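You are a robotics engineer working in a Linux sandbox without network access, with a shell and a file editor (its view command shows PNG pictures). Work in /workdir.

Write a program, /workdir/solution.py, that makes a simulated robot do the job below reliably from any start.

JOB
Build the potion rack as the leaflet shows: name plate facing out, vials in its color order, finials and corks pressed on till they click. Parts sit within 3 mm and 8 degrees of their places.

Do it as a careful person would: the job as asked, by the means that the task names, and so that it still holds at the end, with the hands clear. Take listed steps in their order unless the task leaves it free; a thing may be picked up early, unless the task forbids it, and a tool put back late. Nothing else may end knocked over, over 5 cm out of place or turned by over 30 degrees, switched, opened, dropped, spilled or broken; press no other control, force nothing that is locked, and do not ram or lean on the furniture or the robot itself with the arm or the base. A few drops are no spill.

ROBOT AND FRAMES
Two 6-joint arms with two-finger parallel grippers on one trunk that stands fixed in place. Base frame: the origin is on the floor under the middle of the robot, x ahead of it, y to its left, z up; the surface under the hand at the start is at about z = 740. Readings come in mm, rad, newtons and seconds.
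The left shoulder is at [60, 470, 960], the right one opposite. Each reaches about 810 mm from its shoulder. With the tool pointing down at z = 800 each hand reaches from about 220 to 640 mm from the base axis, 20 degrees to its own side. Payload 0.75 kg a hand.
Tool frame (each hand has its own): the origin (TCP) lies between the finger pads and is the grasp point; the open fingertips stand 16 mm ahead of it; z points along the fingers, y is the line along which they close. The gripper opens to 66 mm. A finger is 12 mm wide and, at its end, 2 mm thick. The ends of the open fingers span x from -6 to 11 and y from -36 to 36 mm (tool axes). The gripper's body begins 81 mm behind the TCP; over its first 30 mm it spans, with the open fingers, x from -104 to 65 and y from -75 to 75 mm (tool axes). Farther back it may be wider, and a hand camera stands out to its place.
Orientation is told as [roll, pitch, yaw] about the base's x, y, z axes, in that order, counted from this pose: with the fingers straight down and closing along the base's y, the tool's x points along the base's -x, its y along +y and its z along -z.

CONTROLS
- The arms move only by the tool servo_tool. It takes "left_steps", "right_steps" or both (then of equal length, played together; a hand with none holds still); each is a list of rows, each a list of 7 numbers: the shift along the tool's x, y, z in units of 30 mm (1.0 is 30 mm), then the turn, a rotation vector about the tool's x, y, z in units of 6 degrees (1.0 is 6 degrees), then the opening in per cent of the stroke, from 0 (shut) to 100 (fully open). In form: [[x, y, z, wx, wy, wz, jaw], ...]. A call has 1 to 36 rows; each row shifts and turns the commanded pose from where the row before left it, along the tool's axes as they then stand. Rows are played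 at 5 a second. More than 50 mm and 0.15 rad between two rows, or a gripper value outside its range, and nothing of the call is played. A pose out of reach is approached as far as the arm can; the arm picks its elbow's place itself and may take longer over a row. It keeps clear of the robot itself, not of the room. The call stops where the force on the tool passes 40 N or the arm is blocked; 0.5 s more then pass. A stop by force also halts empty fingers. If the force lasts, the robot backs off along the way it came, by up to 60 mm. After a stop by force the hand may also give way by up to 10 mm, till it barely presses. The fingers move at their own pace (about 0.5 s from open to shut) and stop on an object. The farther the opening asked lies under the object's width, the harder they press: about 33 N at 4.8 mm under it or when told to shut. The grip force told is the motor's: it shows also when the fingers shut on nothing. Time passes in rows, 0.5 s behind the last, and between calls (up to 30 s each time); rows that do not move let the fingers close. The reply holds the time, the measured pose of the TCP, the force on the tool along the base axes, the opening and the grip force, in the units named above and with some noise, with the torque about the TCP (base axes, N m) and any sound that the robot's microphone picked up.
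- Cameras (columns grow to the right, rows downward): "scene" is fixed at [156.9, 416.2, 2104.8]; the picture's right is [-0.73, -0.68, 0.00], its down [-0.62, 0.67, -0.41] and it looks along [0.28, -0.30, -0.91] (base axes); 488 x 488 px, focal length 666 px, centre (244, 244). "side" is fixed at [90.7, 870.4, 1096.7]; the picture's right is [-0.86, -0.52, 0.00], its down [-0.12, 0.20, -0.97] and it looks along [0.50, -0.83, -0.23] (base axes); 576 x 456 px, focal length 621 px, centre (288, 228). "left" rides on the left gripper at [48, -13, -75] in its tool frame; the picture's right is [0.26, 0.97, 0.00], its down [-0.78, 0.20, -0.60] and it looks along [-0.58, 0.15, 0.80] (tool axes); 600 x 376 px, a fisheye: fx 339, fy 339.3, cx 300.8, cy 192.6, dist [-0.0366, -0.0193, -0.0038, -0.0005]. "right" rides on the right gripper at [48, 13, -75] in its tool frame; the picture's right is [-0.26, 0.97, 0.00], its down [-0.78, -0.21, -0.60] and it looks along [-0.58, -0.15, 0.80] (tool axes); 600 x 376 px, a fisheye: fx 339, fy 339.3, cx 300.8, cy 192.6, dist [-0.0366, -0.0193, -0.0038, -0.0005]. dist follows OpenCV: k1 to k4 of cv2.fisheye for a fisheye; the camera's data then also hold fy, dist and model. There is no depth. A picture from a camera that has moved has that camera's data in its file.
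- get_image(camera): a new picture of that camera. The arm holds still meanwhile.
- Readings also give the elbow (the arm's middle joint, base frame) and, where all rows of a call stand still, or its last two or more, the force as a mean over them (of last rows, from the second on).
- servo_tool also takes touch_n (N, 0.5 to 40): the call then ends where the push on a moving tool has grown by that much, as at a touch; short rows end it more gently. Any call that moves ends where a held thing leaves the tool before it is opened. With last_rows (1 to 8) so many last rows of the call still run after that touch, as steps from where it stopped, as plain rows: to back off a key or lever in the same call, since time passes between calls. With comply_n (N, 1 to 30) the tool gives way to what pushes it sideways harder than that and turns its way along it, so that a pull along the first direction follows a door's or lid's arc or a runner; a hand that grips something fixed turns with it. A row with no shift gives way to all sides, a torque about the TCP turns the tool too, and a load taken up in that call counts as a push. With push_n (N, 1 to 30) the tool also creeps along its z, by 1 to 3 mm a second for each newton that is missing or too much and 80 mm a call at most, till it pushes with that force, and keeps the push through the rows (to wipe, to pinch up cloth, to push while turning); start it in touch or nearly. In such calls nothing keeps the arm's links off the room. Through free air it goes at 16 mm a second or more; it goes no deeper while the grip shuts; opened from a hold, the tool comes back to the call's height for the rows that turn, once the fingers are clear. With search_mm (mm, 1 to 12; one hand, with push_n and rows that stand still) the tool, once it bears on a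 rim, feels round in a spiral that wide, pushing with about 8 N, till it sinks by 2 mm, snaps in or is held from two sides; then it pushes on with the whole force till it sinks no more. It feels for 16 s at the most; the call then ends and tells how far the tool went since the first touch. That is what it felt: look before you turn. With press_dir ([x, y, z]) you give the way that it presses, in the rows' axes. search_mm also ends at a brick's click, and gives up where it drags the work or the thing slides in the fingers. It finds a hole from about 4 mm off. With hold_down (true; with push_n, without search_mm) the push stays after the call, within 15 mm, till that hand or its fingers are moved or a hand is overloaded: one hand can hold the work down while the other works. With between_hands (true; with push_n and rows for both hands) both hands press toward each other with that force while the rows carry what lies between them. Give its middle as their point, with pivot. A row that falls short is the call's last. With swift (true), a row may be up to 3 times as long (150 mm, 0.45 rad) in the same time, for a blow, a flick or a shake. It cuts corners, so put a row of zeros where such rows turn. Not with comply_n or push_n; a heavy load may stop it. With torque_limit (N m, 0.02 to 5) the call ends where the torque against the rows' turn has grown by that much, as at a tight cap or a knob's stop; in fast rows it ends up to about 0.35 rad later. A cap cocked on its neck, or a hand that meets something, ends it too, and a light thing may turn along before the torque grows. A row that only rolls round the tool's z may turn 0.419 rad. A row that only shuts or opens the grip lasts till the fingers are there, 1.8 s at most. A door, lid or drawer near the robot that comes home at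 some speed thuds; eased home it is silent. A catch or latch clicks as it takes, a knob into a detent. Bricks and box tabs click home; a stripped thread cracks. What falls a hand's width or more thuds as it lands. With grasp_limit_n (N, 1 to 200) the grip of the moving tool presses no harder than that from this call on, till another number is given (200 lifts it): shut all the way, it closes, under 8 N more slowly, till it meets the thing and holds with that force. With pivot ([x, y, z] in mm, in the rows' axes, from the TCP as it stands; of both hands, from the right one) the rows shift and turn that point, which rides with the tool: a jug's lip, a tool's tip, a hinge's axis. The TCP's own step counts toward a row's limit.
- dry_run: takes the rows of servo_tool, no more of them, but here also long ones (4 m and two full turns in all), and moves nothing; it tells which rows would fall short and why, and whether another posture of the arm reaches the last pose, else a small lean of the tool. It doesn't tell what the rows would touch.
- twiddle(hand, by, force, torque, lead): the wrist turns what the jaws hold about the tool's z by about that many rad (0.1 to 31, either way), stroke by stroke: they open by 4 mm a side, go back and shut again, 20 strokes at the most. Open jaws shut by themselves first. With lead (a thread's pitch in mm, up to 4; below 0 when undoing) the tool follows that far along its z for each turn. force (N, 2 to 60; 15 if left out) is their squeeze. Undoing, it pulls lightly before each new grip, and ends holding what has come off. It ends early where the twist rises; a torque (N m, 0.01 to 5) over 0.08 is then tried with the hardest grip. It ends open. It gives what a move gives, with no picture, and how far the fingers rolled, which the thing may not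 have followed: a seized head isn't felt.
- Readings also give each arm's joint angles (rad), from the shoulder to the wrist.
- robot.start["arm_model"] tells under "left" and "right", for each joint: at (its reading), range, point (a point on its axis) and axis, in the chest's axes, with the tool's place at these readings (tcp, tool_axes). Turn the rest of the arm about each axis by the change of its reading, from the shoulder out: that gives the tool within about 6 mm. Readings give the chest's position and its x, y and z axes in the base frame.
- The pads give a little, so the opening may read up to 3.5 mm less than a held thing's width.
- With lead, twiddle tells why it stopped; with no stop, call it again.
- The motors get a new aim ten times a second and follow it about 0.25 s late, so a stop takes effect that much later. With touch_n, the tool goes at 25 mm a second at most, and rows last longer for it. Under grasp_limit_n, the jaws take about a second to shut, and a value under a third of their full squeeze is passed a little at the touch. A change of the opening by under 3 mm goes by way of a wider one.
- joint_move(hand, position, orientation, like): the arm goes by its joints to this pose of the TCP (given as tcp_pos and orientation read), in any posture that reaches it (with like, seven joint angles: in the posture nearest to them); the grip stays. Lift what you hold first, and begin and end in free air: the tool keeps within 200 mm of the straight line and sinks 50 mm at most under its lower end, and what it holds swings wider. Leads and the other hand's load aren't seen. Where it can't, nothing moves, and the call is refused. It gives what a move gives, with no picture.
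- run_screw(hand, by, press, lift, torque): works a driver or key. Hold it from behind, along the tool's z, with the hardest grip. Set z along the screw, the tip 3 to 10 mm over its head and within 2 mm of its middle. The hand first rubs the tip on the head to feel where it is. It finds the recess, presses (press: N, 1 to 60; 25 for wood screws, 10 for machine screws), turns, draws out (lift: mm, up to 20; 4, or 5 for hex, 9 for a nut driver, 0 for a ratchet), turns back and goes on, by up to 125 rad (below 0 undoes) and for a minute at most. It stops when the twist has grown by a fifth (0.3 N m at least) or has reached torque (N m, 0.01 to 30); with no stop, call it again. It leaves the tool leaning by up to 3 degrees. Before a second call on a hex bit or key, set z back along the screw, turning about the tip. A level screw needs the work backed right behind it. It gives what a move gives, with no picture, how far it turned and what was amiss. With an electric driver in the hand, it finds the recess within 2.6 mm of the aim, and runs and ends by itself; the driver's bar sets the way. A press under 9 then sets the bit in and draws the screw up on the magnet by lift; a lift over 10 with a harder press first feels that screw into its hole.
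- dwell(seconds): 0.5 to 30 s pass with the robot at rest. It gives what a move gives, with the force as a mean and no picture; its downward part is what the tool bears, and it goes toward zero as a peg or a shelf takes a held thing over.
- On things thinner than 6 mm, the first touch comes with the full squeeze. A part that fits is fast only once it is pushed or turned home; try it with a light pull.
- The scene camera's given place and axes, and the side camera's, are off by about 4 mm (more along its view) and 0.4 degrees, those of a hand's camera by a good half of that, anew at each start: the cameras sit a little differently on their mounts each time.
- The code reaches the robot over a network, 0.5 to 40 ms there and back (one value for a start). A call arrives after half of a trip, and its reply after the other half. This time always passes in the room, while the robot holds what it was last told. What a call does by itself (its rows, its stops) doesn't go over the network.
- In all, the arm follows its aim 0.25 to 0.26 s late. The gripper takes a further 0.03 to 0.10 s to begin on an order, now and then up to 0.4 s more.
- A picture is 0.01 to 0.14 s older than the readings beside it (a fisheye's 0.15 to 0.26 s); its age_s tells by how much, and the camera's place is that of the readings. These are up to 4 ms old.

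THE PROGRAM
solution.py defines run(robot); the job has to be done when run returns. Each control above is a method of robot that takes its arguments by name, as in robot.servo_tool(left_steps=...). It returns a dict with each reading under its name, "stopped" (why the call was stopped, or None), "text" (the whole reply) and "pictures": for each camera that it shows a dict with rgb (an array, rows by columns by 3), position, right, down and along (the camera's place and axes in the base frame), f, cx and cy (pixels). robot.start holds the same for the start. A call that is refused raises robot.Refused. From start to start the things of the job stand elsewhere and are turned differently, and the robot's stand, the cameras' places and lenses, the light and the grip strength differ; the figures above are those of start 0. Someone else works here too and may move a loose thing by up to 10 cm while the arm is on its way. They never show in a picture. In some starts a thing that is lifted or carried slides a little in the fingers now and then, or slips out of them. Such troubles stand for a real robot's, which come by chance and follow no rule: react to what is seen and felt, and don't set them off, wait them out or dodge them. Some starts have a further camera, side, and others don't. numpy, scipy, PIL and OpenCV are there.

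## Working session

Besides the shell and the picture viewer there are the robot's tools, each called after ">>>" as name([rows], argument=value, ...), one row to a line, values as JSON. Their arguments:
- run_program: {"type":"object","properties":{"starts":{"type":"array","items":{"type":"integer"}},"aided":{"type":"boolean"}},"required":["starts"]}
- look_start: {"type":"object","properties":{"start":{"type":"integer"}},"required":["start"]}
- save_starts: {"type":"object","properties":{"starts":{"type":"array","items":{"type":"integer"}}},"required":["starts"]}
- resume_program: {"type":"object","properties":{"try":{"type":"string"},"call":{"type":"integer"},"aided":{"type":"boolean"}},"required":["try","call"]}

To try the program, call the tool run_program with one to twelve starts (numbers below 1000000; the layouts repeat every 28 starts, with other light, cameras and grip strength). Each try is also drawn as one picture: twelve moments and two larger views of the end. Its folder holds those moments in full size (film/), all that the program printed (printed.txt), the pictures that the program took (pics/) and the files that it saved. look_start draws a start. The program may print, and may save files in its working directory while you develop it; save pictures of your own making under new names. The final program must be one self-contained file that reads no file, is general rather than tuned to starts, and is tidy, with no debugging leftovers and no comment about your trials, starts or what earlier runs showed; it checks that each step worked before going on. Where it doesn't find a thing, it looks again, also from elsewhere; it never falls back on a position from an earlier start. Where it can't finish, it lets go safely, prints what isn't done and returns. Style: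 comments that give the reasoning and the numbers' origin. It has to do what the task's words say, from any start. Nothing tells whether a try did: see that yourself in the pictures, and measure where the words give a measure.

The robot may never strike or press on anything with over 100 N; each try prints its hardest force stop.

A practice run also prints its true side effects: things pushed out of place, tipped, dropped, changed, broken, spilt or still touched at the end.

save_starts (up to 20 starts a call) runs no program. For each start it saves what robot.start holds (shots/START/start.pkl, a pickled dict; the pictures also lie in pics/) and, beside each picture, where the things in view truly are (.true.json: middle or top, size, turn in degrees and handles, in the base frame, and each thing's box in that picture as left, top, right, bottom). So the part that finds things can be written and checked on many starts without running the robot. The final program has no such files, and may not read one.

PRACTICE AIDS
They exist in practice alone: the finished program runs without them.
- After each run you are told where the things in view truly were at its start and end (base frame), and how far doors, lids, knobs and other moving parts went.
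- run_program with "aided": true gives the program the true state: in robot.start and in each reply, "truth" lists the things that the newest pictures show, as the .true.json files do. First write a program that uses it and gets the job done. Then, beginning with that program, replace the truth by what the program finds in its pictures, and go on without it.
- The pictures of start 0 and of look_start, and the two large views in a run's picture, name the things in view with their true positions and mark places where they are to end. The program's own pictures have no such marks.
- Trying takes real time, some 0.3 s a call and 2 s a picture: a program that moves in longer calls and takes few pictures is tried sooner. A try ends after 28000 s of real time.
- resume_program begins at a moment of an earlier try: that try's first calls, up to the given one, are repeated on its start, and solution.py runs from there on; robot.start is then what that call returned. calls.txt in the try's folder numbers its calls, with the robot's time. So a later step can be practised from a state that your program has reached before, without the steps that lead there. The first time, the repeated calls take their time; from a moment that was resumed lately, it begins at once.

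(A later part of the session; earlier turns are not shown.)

>>> run_program(starts=[168,170,173,175,177,180,184,186,187,188,189,194], aided=false)

```text
start 168: the program ran to its end; ended at 1183 s after 676 calls; force stops 0; side effects: none; picture: runs/029_start168/film.png
truly, at the start (base frame, mm): name plate middle [620.0, -170.0, 771.0], turned -90.0 degrees; rack rail middle [650.0, 60.0, 765.0], turned -90.0 degrees; turned post middle [352.0, 252.0, 773.0], turned -112.0 degrees; turned post middle [357.0, 133.0, 773.0], turned -174.0 degrees; red vial middle [349.0, 191.0, 784.0], turned 125.0 degrees; yellow vial middle [519.0, 406.0, 784.0], turned 137.0 degrees; green vial middle [425.0, 255.0, 795.0], turned -118.0 degrees; blue vial middle [738.0, 368.0, 784.0], turned 3.0 degrees; purple vial middle [587.0, 270.0, 795.0], turned 144.0 degrees; acorn finial middle [663.0, -292.0, 766.0], turned -139.0 degrees; acorn finial middle [445.0, 20.0, 766.0], turned -132.0 degrees; cork stopper middle [336.0, -182.0, 752.0], turned 169.0 degrees; cork stopper middle [561.0, -294.0, 763.0], turned 18.0 degrees; cork stopper middle [419.0, -330.0, 752.0], turned -39.0 degrees; cork stopper middle [341.0, -47.0, 752.0], turned -42.0 degrees; cork stopper middle [562.0, -195.0, 763.0], turned -64.0 degrees
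truly, at the end (base frame, mm): name plate middle [490.0, 36.0, 779.0], turned -90.0 degrees; rack rail middle [530.0, 35.0, 809.0], turned -90.0 degrees; turned post middle [530.0, 157.0, 791.0], turned 178.0 degrees; turned post middle [531.0, -87.0, 791.0], turned 150.0 degrees; red vial middle [530.0, 122.0, 809.0], turned 14.0 degrees; yellow vial middle [531.0, 78.0, 809.0], turned 34.0 degrees; green vial middle [530.0, 36.0, 809.0], turned 113.0 degrees; blue vial middle [530.0, -7.0, 809.0], turned -83.0 degrees; purple vial middle [531.0, -51.0, 809.0], turned 56.0 degrees; acorn finial middle [531.0, -87.0, 829.0], turned 178.0 degrees; acorn finial middle [530.0, 157.0, 829.0], turned -161.0 degrees; cork stopper middle [531.0, 78.0, 855.0], turned 8.0 degrees; cork stopper middle [530.0, -7.0, 855.0], turned 34.0 degrees; cork stopper middle [530.0, 36.0, 855.0], turned -40.0 degrees; cork stopper middle [530.0, 122.0, 855.0], turned -126.0 degrees; cork stopper middle [531.0, -51.0, 855.0], turned -93.0 degrees
The rack is built.

start 170: the program ran to its end; ended at 1087 s after 604 calls; force stops 0; side effects: none; picture: runs/029_start170/film.png
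truly, at the start (base frame, mm): name plate middle [570.0, -220.0, 771.0], turned -90.0 degrees; rack rail middle [600.0, 10.0, 765.0], turned -90.0 degrees; turned post middle [365.0, -126.0, 784.0], turned 97.0 degrees; turned post middle [517.0, 162.0, 784.0], turned 6.0 degrees; red vial middle [696.0, 237.0, 784.0], turned -104.0 degrees; yellow vial middle [547.0, 332.0, 792.0], turned 53.0 degrees; green vial middle [415.0, 352.0, 784.0], turned 101.0 degrees; blue vial middle [291.0, -30.0, 784.0], turned 157.0 degrees; purple vial middle [475.0, 237.0, 795.0], turned 20.0 degrees; acorn finial middle [340.0, -167.0, 766.0], turned -107.0 degrees; acorn finial middle [613.0, -243.0, 766.0], turned -178.0 degrees; cork stopper middle [350.0, 14.0, 763.0], turned 70.0 degrees; cork stopper middle [702.0, -283.0, 752.0], turned -74.0 degrees; cork stopper middle [657.0, -224.0, 752.0], turned 113.0 degrees; cork stopper middle [514.0, -361.0, 752.0], turned 95.0 degrees; cork stopper middle [658.0, -317.0, 752.0], turned -115.0 degrees
truly, at the end (base frame, mm): name plate middle [440.0, -14.0, 779.0], turned -90.0 degrees; rack rail middle [480.0, -14.0, 809.0], turned -90.0 degrees; turned post middle [480.0, -136.0, 791.0], turned 57.0 degrees; turned post middle [480.0, 108.0, 791.0], turned -56.0 degrees; red vial middle [480.0, 71.0, 809.0], turned -176.0 degrees; yellow vial middle [480.0, 28.0, 809.0], turned -98.0 degrees; green vial middle [480.0, -15.0, 809.0], turned -23.0 degrees; blue vial middle [479.0, -58.0, 809.0], turned -167.0 degrees; purple vial middle [480.0, -101.0, 809.0], turned -53.0 degrees; acorn finial middle [480.0, -136.0, 829.0], turned -172.0 degrees; acorn finial middle [480.0, 108.0, 829.0], turned 21.0 degrees; cork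 stopper middle [480.0, -101.0, 855.0], turned -137.0 degrees; cork stopper middle [480.0, 28.0, 855.0], turned -36.0 degrees; cork stopper middle [480.0, -15.0, 855.0], turned 135.0 degrees; cork stopper middle [479.0, -58.0, 855.0], turned 52.0 degrees; cork stopper middle [480.0, 71.0, 855.0], turned -55.0 degrees
The rack is built.

start 173: the program ran to its end; ended at 1553 s after 891 calls; force stops 0; side effects: none; picture: runs/029_start173/film.png
truly, at the start (base frame, mm): name plate middle [620.0, -270.0, 771.0], turned -90.0 degrees; rack rail middle [650.0, -40.0, 765.0], turned -90.0 degrees; turned post middle [367.0, -49.0, 773.0], turned 99.0 degrees; turned post middle [345.0, 127.0, 773.0], turned 166.0 degrees; red vial middle [638.0, 145.0, 795.0], turned 72.0 degrees; yellow vial middle [361.0, 207.0, 784.0], turned 75.0 degrees; green vial middle [559.0, 315.0, 753.0], turned 2.0 degrees; blue vial middle [498.0, 321.0, 753.0], turned -2.0 degrees; purple vial middle [395.0, 309.0, 784.0], turned 107.0 degrees; acorn finial middle [433.0, -29.0, 766.0], turned 134.0 degrees; acorn finial middle [420.0, -214.0, 766.0], turned -68.0 degrees; cork stopper middle [487.0, -430.0, 752.0], turned 121.0 degrees; cork stopper middle [342.0, -117.0, 752.0], turned -118.0 degrees; cork stopper middle [378.0, -276.0, 763.0], turned 65.0 degrees; cork stopper middle [569.0, -443.0, 752.0], turned -89.0 degrees; cork stopper middle [600.0, -190.0, 763.0], turned -70.0 degrees
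truly, at the end (base frame, mm): name plate middle [492.0, -63.0, 779.0], turned -90.0 degrees; rack rail middle [532.0, -64.0, 809.0], turned -90.0 degrees; turned post middle [531.0, -185.0, 791.0], turned 51.0 degrees; turned post middle [531.0, 59.0, 791.0], turned 85.0 degrees; red vial middle [532.0, 22.0, 809.0], turned 53.0 degrees; yellow vial middle [531.0, -20.0, 809.0], turned -67.0 degrees; green vial middle [532.0, -64.0, 809.0], turned -30.0 degrees; blue vial middle [531.0, -107.0, 809.0], turned -109.0 degrees; purple vial middle [532.0, -149.0, 809.0], turned 164.0 degrees; acorn finial middle [531.0, -185.0, 829.0], turned 141.0 degrees; acorn finial middle [531.0, 59.0, 829.0], turned -98.0 degrees; cork stopper middle [532.0, -149.0, 855.0], turned 147.0 degrees; cork stopper middle [531.0, -107.0, 855.0], turned 176.0 degrees; cork stopper middle [531.0, -20.0, 855.0], turned 27.0 degrees; cork stopper middle [532.0, -64.0, 855.0], turned -95.0 degrees; cork stopper middle [532.0, 22.0, 855.0], turned -95.0 degrees
yellow vial: the yellow isn't home yet
green vial: the hand doesn't get to the green
green vial: the green isn't home yet
green vial: the green isn't home yet
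green vial: the green isn't home yet
green vial: the green isn't home yet
green vial: the green is no longer where it was
The rack is built.

start 175: the program ran to its end; ended at 1200 s after 637 calls; force stops 0; side effects: none; picture: runs/029_start175/film.png
truly, at the start (base frame, mm): name plate middle [570.0, -170.0, 771.0], turned -90.0 degrees; rack rail middle [600.0, 60.0, 765.0], turned -90.0 degrees; turned post middle [401.0, 185.0, 784.0], turned 92.0 degrees; turned post middle [303.0, 182.0, 773.0], turned 102.0 degrees; red vial middle [687.0, 315.0, 784.0], turned -125.0 degrees; yellow vial middle [455.0, 411.0, 784.0], turned 107.0 degrees; green vial middle [392.0, 362.0, 795.0], turned 167.0 degrees; blue vial middle [690.0, 202.0, 777.0], turned -65.0 degrees; purple vial middle [605.0, 240.0, 795.0], turned 163.0 degrees; acorn finial middle [339.0, -105.0, 766.0], turned 163.0 degrees; acorn finial middle [659.0, -155.0, 755.0], turned 119.0 degrees; cork stopper middle [349.0, 88.0, 763.0], turned -170.0 degrees; cork stopper middle [403.0, -313.0, 752.0], turned 88.0 degrees; cork stopper middle [626.0, -206.0, 763.0], turned -35.0 degrees; cork stopper middle [507.0, -220.0, 763.0], turned -178.0 degrees; cork stopper middle [575.0, -290.0, 763.0], turned 38.0 degrees
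truly, at the end (base frame, mm): name plate middle [440.0, 37.0, 779.0], turned -90.0 degrees; rack rail middle [480.0, 36.0, 809.0], turned -90.0 degrees; turned post middle [480.0, 158.0, 791.0], turned 30.0 degrees; turned post middle [480.0, -86.0, 791.0], turned 135.0 degrees; red vial middle [480.0, 122.0, 809.0], turned 138.0 degrees; yellow vial middle [479.0, 79.0, 809.0], turned -47.0 degrees; green vial middle [479.0, 35.0, 809.0], turned 34.0 degrees; blue vial middle [479.0, -7.0, 809.0], turned 40.0 degrees; purple vial middle [479.0, -51.0, 809.0], turned 131.0 degrees; acorn finial middle [480.0, -86.0, 829.0], turned 122.0 degrees; acorn finial middle [480.0, 158.0, 829.0], turned -177.0 degrees; cork stopper middle [480.0, 122.0, 855.0], turned -97.0 degrees; cork stopper middle [479.0, 35.0, 855.0], turned 70.0 degrees; cork stopper middle [479.0, -7.0, 855.0], turned -18.0 degrees; cork stopper middle [479.0, -51.0, 855.0], turned -159.0 degrees; cork stopper middle [479.0, 79.0, 855.0], turned 107.0 degrees
red vial: the red can't be seen in the hand
The rack is built.

start 177: the program ran to its end; ended at 1268 s after 653 calls; force stops 0; side effects: none; picture: runs/029_start177/film.png
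truly, at the start (base frame, mm): name plate middle [520.0, -170.0, 771.0], turned -90.0 degrees; rack rail middle [550.0, 60.0, 765.0], turned -90.0 degrees; turned post middle [307.0, 393.0, 773.0], turned -143.0 degrees; turned post middle [315.0, 239.0, 784.0], turned -89.0 degrees; red vial middle [565.0, 234.0, 795.0], turned -170.0 degrees; yellow vial middle [456.0, 399.0, 784.0], turned -170.0 degrees; green vial middle [629.0, 272.0, 784.0], turned 180.0 degrees; blue vial middle [508.0, 280.0, 795.0], turned 119.0 degrees; purple vial middle [258.0, 211.0, 784.0], turned 140.0 degrees; acorn finial middle [621.0, -250.0, 752.0], turned -95.0 degrees; acorn finial middle [357.0, -319.0, 755.0], turned 30.0 degrees; cork stopper middle [407.0, -334.0, 752.0], turned 82.0 degrees; cork stopper middle [245.0, -213.0, 752.0], turned -176.0 degrees; cork stopper middle [608.0, -175.0, 750.0], turned -156.0 degrees; cork stopper middle [468.0, -147.0, 763.0], turned -132.0 degrees; cork stopper middle [554.0, -136.0, 763.0], turned 110.0 degrees
truly, at the end (base frame, mm): name plate middle [389.0, 36.0, 779.0], turned -90.0 degrees; rack rail middle [429.0, 35.0, 809.0], turned -90.0 degrees; turned post middle [428.0, -86.0, 791.0], turned 101.0 degrees; turned post middle [429.0, 158.0, 791.0], turned -141.0 degrees; red vial middle [430.0, 121.0, 809.0], turned 82.0 degrees; yellow vial middle [429.0, 79.0, 809.0], turned 34.0 degrees; green vial middle [428.0, 35.0, 809.0], turned 53.0 degrees; blue vial middle [428.0, -8.0, 809.0], turned 2.0 degrees; purple vial middle [428.0, -51.0, 809.0], turned 8.0 degrees; acorn finial middle [429.0, 158.0, 829.0], turned -144.0 degrees; acorn finial middle [428.0, -86.0, 829.0], turned 107.0 degrees; cork stopper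 middle [430.0, 121.0, 855.0], turned 125.0 degrees; cork stopper middle [428.0, -51.0, 855.0], turned -41.0 degrees; cork stopper middle [429.0, 79.0, 855.0], turned 93.0 degrees; cork stopper middle [428.0, 35.0, 855.0], turned -115.0 degrees; cork stopper middle [428.0, -8.0, 855.0], turned 62.0 degrees
corks: the cork wasn't held as planned
The rack is built.

start 180: the program ran to its end; ended at 1133 s after 621 calls; force stops 0; side effects: none; picture: runs/029_start180/film.png
truly, at the start (base frame, mm): name plate middle [520.0, -170.0, 771.0], turned -90.0 degrees; rack rail middle [550.0, 60.0, 765.0], turned -90.0 degrees; turned post middle [288.0, 9.0, 784.0], turned -160.0 degrees; turned post middle [343.0, 142.0, 784.0], turned 1.0 degrees; red vial middle [622.0, 354.0, 784.0], turned 65.0 degrees; yellow vial middle [334.0, 91.0, 795.0], turned -52.0 degrees; green vial middle [572.0, 253.0, 795.0], turned 69.0 degrees; blue vial middle [487.0, 245.0, 795.0], turned -18.0 degrees; purple vial middle [301.0, 387.0, 784.0], turned -155.0 degrees; acorn finial middle [347.0, -86.0, 766.0], turned 52.0 degrees; acorn finial middle [332.0, -366.0, 752.0], turned -2.0 degrees; cork stopper middle [606.0, -151.0, 752.0], turned -119.0 degrees; cork stopper middle [425.0, -212.0, 763.0], turned -14.0 degrees; cork stopper middle [266.0, -142.0, 752.0], turned 113.0 degrees; cork stopper middle [342.0, -38.0, 763.0], turned -131.0 degrees; cork stopper middle [353.0, -143.0, 763.0], turned 107.0 degrees
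truly, at the end (base frame, mm): name plate middle [390.0, 36.0, 779.0], turned -90.0 degrees; rack rail middle [430.0, 35.0, 809.0], turned -90.0 degrees; turned post middle [430.0, 157.0, 791.0], turned -20.0 degrees; turned post middle [430.0, -87.0, 791.0], turned 17.0 degrees; red vial middle [429.0, 122.0, 809.0], turned -34.0 degrees; yellow vial middle [430.0, 79.0, 809.0], turned 72.0 degrees; green vial middle [429.0, 35.0, 809.0], turned -34.0 degrees; blue vial middle [430.0, -7.0, 809.0], turned -135.0 degrees; purple vial middle [430.0, -50.0, 809.0], turned 74.0 degrees; acorn finial middle [430.0, -87.0, 829.0], turned -14.0 degrees; acorn finial middle [430.0, 157.0, 829.0], turned -84.0 degrees; cork stopper middle [429.0, 35.0, 855.0], turned -100.0 degrees; cork stopper middle [430.0, -7.0, 855.0], turned 4.0 degrees; cork stopper middle [430.0, 79.0, 855.0], turned 88.0 degrees; cork stopper middle [429.0, 122.0, 855.0], turned -2.0 degrees; cork stopper middle [430.0, -50.0, 855.0], turned -49.0 degrees
name plate: the cork is no longer where it was
name plate: the cork is no longer where it was
name plate: the cork is no longer where it was
The rack is built.

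start 184: the program ran to its end; ended at 1251 s after 678 calls; force stops 0; side effects: none; picture: runs/029_start184/film.png
truly, at the start (base frame, mm): name plate middle [570.0, -220.0, 771.0], turned -90.0 degrees; rack rail middle [600.0, 10.0, 765.0], turned -90.0 degrees; turned post middle [691.0, 261.0, 750.0], turned -93.0 degrees; turned post middle [384.0, -16.0, 784.0], turned 168.0 degrees; red vial middle [689.0, 104.0, 757.0], turned 98.0 degrees; yellow vial middle [357.0, 217.0, 795.0], turned -145.0 degrees; green vial middle [355.0, 140.0, 795.0], turned -159.0 degrees; blue vial middle [297.0, 241.0, 784.0], turned 28.0 degrees; purple vial middle [517.0, 220.0, 795.0], turned 77.0 degrees; acorn finial middle [388.0, -401.0, 755.0], turned 163.0 degrees; acorn finial middle [348.0, -78.0, 766.0], turned 122.0 degrees; cork stopper middle [360.0, -187.0, 763.0], turned 71.0 degrees; cork stopper middle [395.0, -73.0, 763.0], turned -143.0 degrees; cork stopper middle [553.0, -117.0, 763.0], turned 78.0 degrees; cork stopper middle [687.0, -317.0, 752.0], turned 21.0 degrees; cork stopper middle [626.0, -218.0, 763.0], turned -122.0 degrees
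truly, at the end (base frame, mm): name plate middle [440.0, -13.0, 779.0], turned -90.0 degrees; rack rail middle [480.0, -14.0, 809.0], turned -90.0 degrees; turned post middle [480.0, 108.0, 791.0], turned -24.0 degrees; turned post middle [480.0, -136.0, 791.0], turned 110.0 degrees; red vial middle [479.0, 72.0, 809.0], turned -141.0 degrees; yellow vial middle [479.0, 29.0, 809.0], turned 98.0 degrees; green vial middle [479.0, -14.0, 809.0], turned 76.0 degrees; blue vial middle [479.0, -57.0, 809.0], turned -94.0 degrees; purple vial middle [480.0, -99.0, 809.0], turned 111.0 degrees; acorn finial middle [480.0, -136.0, 829.0], turned 135.0 degrees; acorn finial middle [480.0, 108.0, 829.0], turned 151.0 degrees; cork stopper middle [480.0, -99.0, 855.0], turned 106.0 degrees; cork stopper middle [479.0, 72.0, 855.0], turned -94.0 degrees; cork stopper middle [479.0, -14.0, 855.0], turned 57.0 degrees; cork stopper middle [479.0, 29.0, 855.0], turned 71.0 degrees; cork stopper middle [479.0, -57.0, 855.0], turned -157.0 degrees
corks: the cork isn't home yet
The rack is built.

start 186: the program ran to its end; ended at 1240 s after 706 calls; force stops 0; side effects: none; picture: runs/029_start186/film.png
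truly, at the start (base frame, mm): name plate middle [570.0, -220.0, 771.0], turned -90.0 degrees; rack rail middle [600.0, 10.0, 765.0], turned -90.0 degrees; turned post middle [368.0, -53.0, 784.0], turned 29.0 degrees; turned post middle [382.0, 131.0, 784.0], turned -173.0 degrees; red vial middle [335.0, 196.0, 795.0], turned -136.0 degrees; yellow vial middle [592.0, 332.0, 792.0], turned -66.0 degrees; green vial middle [442.0, 349.0, 784.0], turned -83.0 degrees; blue vial middle [356.0, 334.0, 784.0], turned 102.0 degrees; purple vial middle [386.0, 33.0, 795.0], turned -29.0 degrees; acorn finial middle [312.0, -235.0, 755.0], turned 180.0 degrees; acorn finial middle [332.0, 35.0, 766.0], turned 164.0 degrees; cork stopper middle [429.0, -332.0, 763.0], turned -40.0 degrees; cork stopper middle [481.0, -182.0, 763.0], turned -92.0 degrees; cork stopper middle [531.0, -226.0, 763.0], turned 151.0 degrees; cork stopper middle [392.0, -373.0, 752.0], turned 170.0 degrees; cork stopper middle [369.0, -164.0, 763.0], turned 84.0 degrees
truly, at the end (base frame, mm): name plate middle [441.0, -16.0, 779.0], turned -90.0 degrees; rack rail middle [480.0, -16.0, 809.0], turned -90.0 degrees; turned post middle [480.0, -138.0, 791.0], turned -33.0 degrees; turned post middle [480.0, 106.0, 791.0], turned -152.0 degrees; red vial middle [480.0, 70.0, 809.0], turned 103.0 degrees; yellow vial middle [480.0, 27.0, 809.0], turned 124.0 degrees; green vial middle [480.0, -16.0, 809.0], turned 153.0 degrees; blue vial middle [479.0, -58.0, 809.0], turned 135.0 degrees; purple vial middle [480.0, -102.0, 809.0], turned 43.0 degrees; acorn finial middle [480.0, -138.0, 829.0], turned 18.0 degrees; acorn finial middle [480.0, 106.0, 829.0], turned 55.0 degrees; cork stopper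 middle [479.0, -58.0, 855.0], turned -70.0 degrees; cork stopper middle [480.0, 27.0, 855.0], turned -80.0 degrees; cork stopper middle [480.0, -16.0, 855.0], turned 176.0 degrees; cork stopper middle [480.0, -102.0, 855.0], turned 6.0 degrees; cork stopper middle [480.0, 70.0, 855.0], turned 67.0 degrees
posts: the post doesn't go in
The rack is built.

start 187: the program ran to its end; ended at 1138 s after 601 calls; force stops 0; side effects: none; picture: runs/029_start187/film.png
truly, at the start (base frame, mm): name plate middle [520.0, -170.0, 771.0], turned -90.0 degrees; rack rail middle [550.0, 60.0, 765.0], turned -90.0 degrees; turned post middle [292.0, 379.0, 773.0], turned 52.0 degrees; turned post middle [348.0, 412.0, 750.0], turned -2.0 degrees; red vial middle [317.0, 251.0, 795.0], turned -116.0 degrees; yellow vial middle [325.0, -17.0, 795.0], turned -175.0 degrees; green vial middle [526.0, 265.0, 795.0], turned 38.0 degrees; blue vial middle [409.0, 216.0, 795.0], turned 75.0 degrees; purple vial middle [556.0, 382.0, 792.0], turned 12.0 degrees; acorn finial middle [576.0, -130.0, 766.0], turned -139.0 degrees; acorn finial middle [282.0, -60.0, 766.0], turned -81.0 degrees; cork stopper middle [332.0, -309.0, 750.0], turned -66.0 degrees; cork stopper middle [410.0, -156.0, 763.0], turned -92.0 degrees; cork stopper middle [614.0, -241.0, 752.0], turned 110.0 degrees; cork stopper middle [339.0, -180.0, 763.0], turned 81.0 degrees; cork stopper middle [621.0, 70.0, 750.0], turned 89.0 degrees
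truly, at the end (base frame, mm): name plate middle [390.0, 37.0, 779.0], turned -90.0 degrees; rack rail middle [430.0, 37.0, 809.0], turned -90.0 degrees; turned post middle [430.0, 159.0, 791.0], turned -38.0 degrees; turned post middle [429.0, -85.0, 791.0], turned 146.0 degrees; red vial middle [429.0, 123.0, 809.0], turned 101.0 degrees; yellow vial middle [430.0, 80.0, 809.0], turned 5.0 degrees; green vial middle [429.0, 37.0, 809.0], turned -108.0 degrees; blue vial middle [430.0, -6.0, 809.0], turned -39.0 degrees; purple vial middle [430.0, -49.0, 809.0], turned -164.0 degrees; acorn finial middle [429.0, -85.0, 829.0], turned 166.0 degrees; acorn finial middle [430.0, 159.0, 829.0], turned 174.0 degrees; cork stopper middle [430.0, 80.0, 855.0], turned 90.0 degrees; cork stopper middle [430.0, -6.0, 855.0], turned -142.0 degrees; cork stopper middle [430.0, -49.0, 855.0], turned 54.0 degrees; cork stopper middle [429.0, 37.0, 855.0], turned 131.0 degrees; cork stopper middle [429.0, 123.0, 855.0], turned -98.0 degrees
blue vial: the blue is no longer where it was
The rack is built.

start 188: the program ran to its end; ended at 1173 s after 617 calls; force stops 0; side effects: none; picture: runs/029_start188/film.png
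truly, at the start (base frame, mm): name plate middle [570.0, -170.0, 771.0], turned -90.0 degrees; rack rail middle [600.0, 60.0, 765.0], turned -90.0 degrees; turned post middle [688.0, 145.0, 753.0], turned -99.0 degrees; turned post middle [304.0, 117.0, 773.0], turned -25.0 degrees; red vial middle [364.0, 245.0, 795.0], turned -75.0 degrees; yellow vial middle [374.0, 397.0, 784.0], turned 150.0 degrees; green vial middle [531.0, 254.0, 795.0], turned 21.0 degrees; blue vial middle [526.0, 410.0, 753.0], turned -173.0 degrees; purple vial middle [473.0, 413.0, 784.0], turned 101.0 degrees; acorn finial middle [289.0, -67.0, 755.0], turned 90.0 degrees; acorn finial middle [338.0, -171.0, 766.0], turned 35.0 degrees; cork stopper middle [349.0, -112.0, 763.0], turned -1.0 degrees; cork stopper middle [620.0, -287.0, 763.0], turned -110.0 degrees; cork stopper middle [657.0, -105.0, 752.0], turned 169.0 degrees; cork stopper middle [469.0, -343.0, 752.0], turned 176.0 degrees; cork stopper middle [695.0, -222.0, 752.0], turned 21.0 degrees
truly, at the end (base frame, mm): name plate middle [440.0, 36.0, 779.0], turned -90.0 degrees; rack rail middle [480.0, 36.0, 809.0], turned -90.0 degrees; turned post middle [481.0, -86.0, 791.0], turned -64.0 degrees; turned post middle [479.0, 157.0, 791.0], turned -83.0 degrees; red vial middle [480.0, 122.0, 809.0], turned -178.0 degrees; yellow vial middle [479.0, 79.0, 809.0], turned 23.0 degrees; green vial middle [479.0, 35.0, 809.0], turned -90.0 degrees; blue vial middle [479.0, -7.0, 809.0], turned -121.0 degrees; purple vial middle [479.0, -50.0, 809.0], turned 108.0 degrees; acorn finial middle [479.0, 157.0, 829.0], turned 19.0 degrees; acorn finial middle [481.0, -86.0, 829.0], turned 29.0 degrees; cork stopper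 middle [480.0, 122.0, 855.0], turned -78.0 degrees; cork stopper middle [479.0, -7.0, 855.0], turned -163.0 degrees; cork stopper middle [479.0, 79.0, 855.0], turned -150.0 degrees; cork stopper middle [479.0, -50.0, 855.0], turned -156.0 degrees; cork stopper middle [479.0, 35.0, 855.0], turned 49.0 degrees
The rack is built.

start 189: the program ran to its end; ended at 1331 s after 790 calls; force stops 0; side effects: none; picture: runs/029_start189/film.png
truly, at the start (base frame, mm): name plate middle [570.0, -170.0, 771.0], turned -90.0 degrees; rack rail middle [600.0, 60.0, 765.0], turned -90.0 degrees; turned post middle [488.0, 327.0, 787.0], turned -42.0 degrees; turned post middle [663.0, 252.0, 773.0], turned 17.0 degrees; red vial middle [590.0, 268.0, 795.0], turned 155.0 degrees; yellow vial middle [360.0, 77.0, 795.0], turned 125.0 degrees; green vial middle [605.0, 325.0, 798.0], turned -90.0 degrees; blue vial middle [537.0, 267.0, 795.0], turned -162.0 degrees; purple vial middle [358.0, 271.0, 795.0], turned -41.0 degrees; acorn finial middle [344.0, -310.0, 755.0], turned -107.0 degrees; acorn finial middle [294.0, -12.0, 755.0], turned -42.0 degrees; cork stopper middle [474.0, -137.0, 763.0], turned -178.0 degrees; cork stopper middle [401.0, 53.0, 763.0], turned 0.0 degrees; cork stopper middle [359.0, -54.0, 763.0], turned 139.0 degrees; cork stopper middle [331.0, -240.0, 763.0], turned -78.0 degrees; cork stopper middle [671.0, -114.0, 750.0], turned -86.0 degrees
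truly, at the end (base frame, mm): name plate middle [442.0, 36.0, 779.0], turned -90.0 degrees; rack rail middle [482.0, 36.0, 809.0], turned -90.0 degrees; turned post middle [481.0, 158.0, 791.0], turned -100.0 degrees; turned post middle [483.0, -86.0, 791.0], turned -151.0 degrees; red vial middle [481.0, 123.0, 809.0], turned 158.0 degrees; yellow vial middle [482.0, 78.0, 809.0], turned 28.0 degrees; green vial middle [481.0, 35.0, 809.0], turned 145.0 degrees; blue vial middle [482.0, -7.0, 809.0], turned 68.0 degrees; purple vial middle [482.0, -49.0, 809.0], turned -60.0 degrees; acorn finial middle [483.0, -86.0, 829.0], turned -129.0 degrees; acorn finial middle [481.0, 158.0, 829.0], turned -59.0 degrees; cork stopper middle [482.0, -7.0, 855.0], turned 150.0 degrees; cork stopper middle [481.0, 123.0, 855.0], turned -163.0 degrees; cork stopper middle [482.0, 78.0, 855.0], turned 158.0 degrees; cork stopper middle [482.0, -49.0, 855.0], turned -79.0 degrees; cork stopper middle [481.0, 35.0, 855.0], turned -158.0 degrees
posts: the post doesn't go in
corks: the cork isn't home yet
The rack is built.

start 194: the program ran to its end; ended at 1275 s after 707 calls; force stops 1, the hardest at 40 N; side effects: none; picture: runs/029_start194/film.png
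truly, at the start (base frame, mm): name plate middle [570.0, -220.0, 771.0], turned -90.0 degrees; rack rail middle [600.0, 10.0, 765.0], turned -90.0 degrees; turned post middle [300.0, 88.0, 773.0], turned -108.0 degrees; turned post middle [653.0, 285.0, 773.0], turned 161.0 degrees; red vial middle [399.0, 335.0, 784.0], turned -180.0 degrees; yellow vial middle [341.0, 202.0, 795.0], turned 15.0 degrees; green vial middle [528.0, 206.0, 795.0], turned 141.0 degrees; blue vial middle [388.0, 19.0, 795.0], turned -147.0 degrees; purple vial middle [513.0, 364.0, 753.0], turned -180.0 degrees; acorn finial middle [367.0, -93.0, 766.0], turned -76.0 degrees; acorn finial middle [570.0, -338.0, 766.0], turned 76.0 degrees; cork stopper middle [333.0, -168.0, 763.0], turned 144.0 degrees; cork stopper middle [428.0, -264.0, 763.0], turned -130.0 degrees; cork stopper middle [378.0, -133.0, 763.0], turned -96.0 degrees; cork stopper middle [637.0, -205.0, 763.0], turned -142.0 degrees; cork stopper middle [542.0, -200.0, 763.0], turned 11.0 degrees
truly, at the end (base frame, mm): name plate middle [445.0, -10.0, 779.0], turned -89.0 degrees; rack rail middle [485.0, -10.0, 809.0], turned -88.0 degrees; turned post middle [482.0, 112.0, 791.0], turned -6.0 degrees; turned post middle [488.0, -132.0, 791.0], turned 12.0 degrees; red vial middle [483.0, 76.0, 809.0], turned 80.0 degrees; yellow vial middle [484.0, 34.0, 809.0], turned -117.0 degrees; green vial middle [486.0, -9.0, 809.0], turned 13.0 degrees; blue vial middle [486.0, -53.0, 809.0], turned -101.0 degrees; purple vial middle [489.0, -95.0, 809.0], turned -144.0 degrees; acorn finial middle [488.0, -132.0, 829.0], turned -102.0 degrees; acorn finial middle [482.0, 112.0, 829.0], turned 178.0 degrees; cork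 stopper middle [334.0, -167.0, 763.0], turned 144.0 degrees; cork stopper middle [429.0, -263.0, 763.0], turned -130.0 degrees; cork stopper middle [379.0, -132.0, 763.0], turned -96.0 degrees; cork stopper middle [638.0, -204.0, 763.0], turned -142.0 degrees; cork stopper middle [543.0, -199.0, 763.0], turned 11.0 degrees
name plate: the plate has slipped too far in the fingers
purple vial: the left arm stopped: stopped in row 9 (left hand): the held thing left the tool; the commanded pose is now the measured one
purple vial: the purple is no longer where it was
purple vial: the purple has slipped too far in the fingers
purple vial: the right arm stopped: stopped in row 1 (right hand): the force on the tool passed its limit at 40 N (the readings are from after the stop); the commanded pose is now the measured one
purple vial: the purple has slipped too far in the fingers
purple vial: the purple has slipped too far in the fingers
purple vial: the purple has slipped too far in the fingers
Not done: purple vial, corks
```

View /workdir/runs/029_start194/film.png

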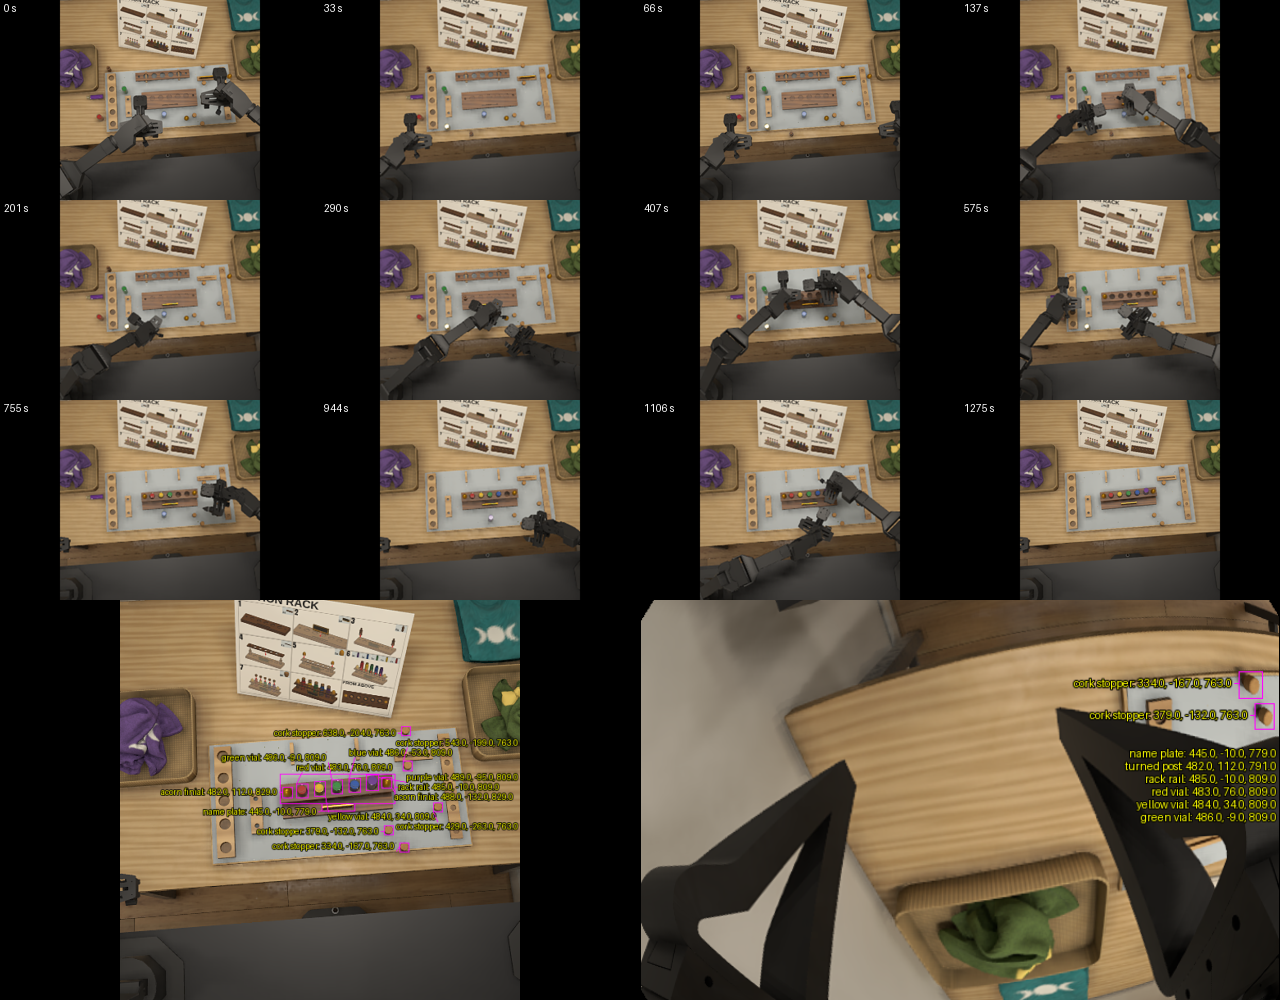

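```bash
cd /workdir && cp solution.py tmp/final_029.py; ls runs/029_start194 | head; ls runs/029_start194/pics | wc -l; wc runs/029_start194/calls.txt; tail -5 runs/029_start194/calls.txt | cut -c1-250; cat src/60_plan.py
```

```text
calls.txt
film
film.png
pics
printed.txt
solution.py
340
  707  2828 15307 runs/029_start194/calls.txt
703 1260.4 s servo_tool
704 1261.3 s servo_tool
705 1264.3 s servo_tool
706 1268.7 s servo_tool
707 1274.7 s servo_tool


# ---------------------------------------------------------------------------------------------
# Planning: how to hold a part, and whether to set it down on the way for a better hold
# ---------------------------------------------------------------------------------------------

PAD = np.array([3.0, 0.0, 9.0])     # the middle of the pads' ends, in the tool's frame
REGRASP = 3.5                       # what setting down and taking anew costs; a tilt of 30 degrees costs 1


class Holds:
    """The ways to hold a kind of part: G are its poses in the tool's frame, `spins` the turns of
    the part that change nothing. `points` are where the pads may lie, each with a cost; of a round
    part only the first will do at its seat, as the others reach into the rail or onto the vial."""

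    def __init__(self, part, width, opening, points, headings, tilts, spins):
        ways = [(pose(PAD) @ inverse(pose(point[:3], pointing(heading * DEG, tilt * DEG))), point[3])
                for point in points for heading in headings for tilt in tilts]
        self.G, self.costs = (np.array(column, float) for column in zip(*ways))
        self.tools = turned(rot_z(np.arange(spins) * 2 * np.pi / spins))[:, None] @ np.linalg.inv(self.G)
        self.width, self.opening = width, opening
        self.seats = (np.arange(len(ways)) < len(ways) / len(points)) | (part.kind not in ROUND)
        self.costs[room(self.tools[0], opening, [part.at(np.eye(4))], 5) < 0.5] = np.inf


@functools.cache
def holds(kind):
    """Round parts are held at their widest, high enough for the fingertips to clear the seat; the
    jaws come 6 to 7 mm off on each side. The rail is held between an end and its outermost hole: the
    jaws then close along it, so that the hand can tilt outwards, which it must to reach that far."""
    if kind == 'plate':
        return Holds(PLATE, 5.5, 24, [(0, 0, 26, 0)], (90, -90), np.arange(-45, 46, 7.5), 1)
    if kind == 'rail':
        ends = [(0, y, z, 2 * (z - 8.4)) for y in (-119, 119) for z in (8.4, 9.2, 10)]
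        return Holds(RAIL, 43, 56, ends, (0,), np.arange(0, 46, 5), 1)
    # A part comes to sit about 2 mm deeper in the fingers than aimed at. So a cork is taken at its very top:
    # fingertips that reach below its head land on the vial's lip before it clicks.
    sizes = dict(post=(19.6, [(32, 0), (14, 2), (44, 2)]), finial=(24.2, [(14, 0), (7, 2)]),
                 cork=(21.1, [(23.5, 0.6), (17, 0), (13, 0.3)]))
    width, heights = sizes.get(kind, (26, [(63, 0), (42, 0.5), (24, 2), (9, 4)]))
    return Holds(ROUND[kind], width, width + 13, [(0, 0, *h) for h in heights], (0,), np.arange(-150, 151, 7.5), 24)


def squared(part):
    """A round part's pose, spun so that its y axis is level."""
    if part.kind not in ROUND:
        return part.T
    y = unit(np.cross(UP, part.axis) + (0, 1e-6, 0))
    return pose(part.T[:3, 3], np.c_[np.cross(y, part.axis), y, part.axis])


def askew(tools, angle):
    """The tool's poses turned about the upright through the pads."""
    pads = tools[..., :3, 3] + tools[..., :3, :3] @ PAD
    return pose(pads, rot_z(angle)) @ pose(-pads) @ tools


class Site:
    """A pose of a part. For each arm and hold: the best pose of the tool there, and what it costs.
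    A `loose` part that lies can also be taken askew: the closing fingers swing it into line."""

    def __init__(self, cell, part, things, seat=None, loose=False):
        self.part, self.seat, way, lies = part, seat, holds(part.kind), abs(part.axis[2]) < 0.3
        tools = np.vstack([askew(squared(part) @ way.tools, a * DEG) for a in (0, -15, 15)[:1 + 2 * (lies and loose)]])
        tilt, roll = np.arccos(np.clip(-tools[..., 2, 2], -1, 1)), np.arcsin(abs(tools[..., 2, 1]))
        q, raised = (np.array([arm.joints(shifted(tools, rise * UP)) for arm in cell.arms]) for rise in (0, 50))
        reserves = np.minimum(reserve(q), reserve(raised) + 0.06)
        # Tilted, the hand sees less of its load. With the elbow nearly straight, fine moves go astray.
        costs = ((tilt / (30 * DEG)) ** 2 + (roll / (15 * DEG)) ** 2 + way.costs / 2
                 + (np.maximum(0.12 - reserves, 0) / 0.1) ** 2
                 + (np.maximum((0.95 if seat else 0.75) - q[..., 2], 0) / (0.15 if seat else 0.2)) ** 2)
        costs[(reserves < 0) | (tilt > 76 * DEG) | (roll > 31 * DEG)] = np.inf
        if seat:
            costs[..., ~way.seats] = np.inf
        for T in cell.shunned:
            costs += 2 * np.exp(-(norm(tools[..., :3, 3] - T[:3, 3]) / 25) ** 2
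                                - (norm(tools[..., :3, :3] - T[:3, :3]) ** 2).sum(-1) / 0.3)
        possible, free = np.isfinite(costs).any(0), np.zeros(tilt.shape)
        free[possible] = room(tools[possible], way.opening, things, 6)
        # What lies can be taken up to 5 mm higher, with the very tips, where a finger would meet the ground.
        low = possible & (free > -3.5) & (free < 1.5) & lies
        tools[low] = shifted(tools[low], (1.5 - free[low])[:, None] * UP)
        costs[:, low] += (1.5 - free[low]) / 2
        free[low] = room(tools[low], way.opening, things, 6)
        clear = free >= 1
        free[clear] = np.minimum(free[clear], room(tools[clear], way.width, things, 6))     # with the jaws shut
        clear[:len(way.tools)] = False
        costs[:, clear] += np.where(room(tools[clear], way.opening, [part], 6) < 1.5, np.inf, REGRASP)
        # At the seat there has to be room for a hold that turns out 2 to 3 mm off.
        costs += np.where(free < (3.5 if seat and part.kind in ROUND else 1), np.inf, ((6 - free) / 3) ** 2)
        self.costs = costs.min(1).ravel()
        self.tools = tools[costs.argmin(1), np.arange(len(way.G))].reshape(-1, 4, 4)


def free_spots(things, count=5):
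    """The roomiest places on the mat, well apart from one another."""
    places = np.mgrid[-120:131:6, -270:271:6, MAT_Z + 6:MAT_Z + 7].reshape(3, -1).T
    free = gaps(places, [t for t in things if t not in (TABLE_TOP, BOARD, WORK_MAT)], 60.0)
    free -= norm(places[..., :2] - (-100, 0)) / 40          # both hands reach the front of the middle best
    spots = []
    while len(spots) < count and free.max() > 22:
        spots.append(np.r_[places[free.argmax(), :2], MAT_Z])
        free[norm(places - spots[-1]) < 75] = 0
    return spots


def stopovers(cell, part, things, lying):
    """Sites where a round part can be stood on the mat, or laid on it in eight directions."""
    part, sites = ROUND[part.kind], []
    for spot in free_spots(things):
        poses = [pose(spot)]
        if lying:
            rest = pose(spot + part.corners[:, 0].max() * UP)
            poses = [rest @ turned(rot_z(a * DEG) @ rot_y(90 * DEG)) @ pose(-part.middle) for a in range(0, 360, 45)]
        for T in poses:
            others = [t for t in things if t not in (TABLE_TOP, BOARD, WORK_MAT)]
            if gaps(apply(T, part.shapes[0].shell(6)), others).min() > 10:
                sites.append(Site(cell, part.at(T), things))
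                # A post stands on a tenon 7 mm wide, and anything that lies may roll.
                sites[-1].costs += 0.5 if lying else 1.5 * (part.kind == 'post')
    return sites


# A part's way from the tool's pose `pick` to a site, with the tool's pose `put`. `hold` counts the sites' costs.
Leg = collections.namedtuple('Leg', 'cost arm hold part pick site put')


def first_leg(cell, start, ends, between=()):
    """The first leg of the cheapest way to one of the ends. A leg keeps its arm and its hold; up
    to three sites in between may change them."""
    sites, costs = [*ends, *between], np.array([site.costs for site in (*ends, *between)])
    onward = np.r_[np.zeros(len(ends)), np.full(len(between), np.inf)]
    for _ in range(3):
        by_hold = (costs + onward[:, None]).min(0)
        onward[len(ends):] = REGRASP + (costs[len(ends):] + by_hold).min(1, initial=np.inf)
    total = start.costs + costs + onward[:, None]
    n, k = np.unravel_index(total.argmin(), total.shape)
    arm = cell.arms[2 * k // costs.shape[1]]
    return Leg(total[n, k], arm, k, start.part, start.tools[k], sites[n], sites[n].tools[k])


def cheapest(cell, part, seats, without=(), direct=False):
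    """The best first leg for a part to one of the seats, as if some things weren't there."""
    things = cell.things(part, *without)
    start = Site(cell, part, things, loose=True)
    ends = [Site(cell, cell.rack.placed(seat.part), things, seat) for seat in seats]
    leg, between = first_leg(cell, start, ends), []
    for lying, worth in ((False, REGRASP + 1), (True, 2 * REGRASP + 2)):
        if part.kind in ROUND and leg.cost > worth and not direct:
            between += stopovers(cell, part, things, lying)
            leg = first_leg(cell, start, ends, between)
    return leg


def aside(cell, part, shadow):
    """A leg that takes a part to a free spot, out of the way of the `shadow` of things to come."""
    things = cell.things(part)
    start = Site(cell, part, things, loose=True)
    for lying in (False, True):
        ends = stopovers(cell, part, [*things, *shadow], lying)
        leg = ends and first_leg(cell, start, ends)
        if leg and leg.cost < start.costs.min() + REGRASP:
            break
    return leg if leg and np.isfinite(leg.cost) else None


def rescue(cell, coming):
    """A leg that takes a part away from the rack early, if the rack will be in the hand's way when it is due.
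    `coming` are the parts that are yet to be built onto the rack, in their order."""
    for part in cell.loose:
        due = max((k for k, other in enumerate(coming) if other.kind == part.kind), default=-1)
        if part.kind in ROUND and part.kind != coming[0].kind and cell.rack.base.distance(part.centre) < 100:
            things, shadow = cell.things(*cell.loose), [cell.rack.placed(other) for other in coming[:due + 1]]
            now, then = (Site(cell, part, t).costs.min() for t in (things, things + shadow))
            leg = then > now + REGRASP and aside(cell, part, shadow)
            if leg and leg.site.costs.min() + REGRASP < then:
                return leg
    return None


def clearing(cell, part, seats, cost):
    """A leg that takes another loose part out of the way, if that saves enough of this cost."""
    others = [t for t in cell.loose if t.kind in ROUND and t is not part]
    ideal = cheapest(cell, part, seats, others)
    tools, opening = np.array([ideal.pick, ideal.put]), holds(part.kind).opening
    blockers = [t for t in others if room(tools, opening, [t], 5).min() < 4 or ideal.site.part.distance(t.centre) < 18]
    shadow = [hand(round(opening)).at(shifted(T, -drop * UP)) for T in tools for drop in (0, 40, 80)]
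    for blocker in blockers if ideal.cost + 1.5 * REGRASP * len(blockers) < cost else ():
        leg = aside(cell, blocker, [*shadow, ideal.site.part])
        if leg:
            return leg
    return None


def plan(cell, parts, seats):
    """The next leg on the way of one of these like parts to one of the seats, if there is a way."""
    legs = sorted((cheapest(cell, part, seats, direct=True) for part in parts), key=lambda leg: leg.cost)
    for leg in legs:
        if leg.cost > REGRASP + 1:
            leg = cheapest(cell, leg.part, seats)
        if leg.cost > 2 * REGRASP:
            leg = clearing(cell, leg.part, seats, leg.cost) or leg
        if np.isfinite(leg.cost):
            return leg
    return None
```

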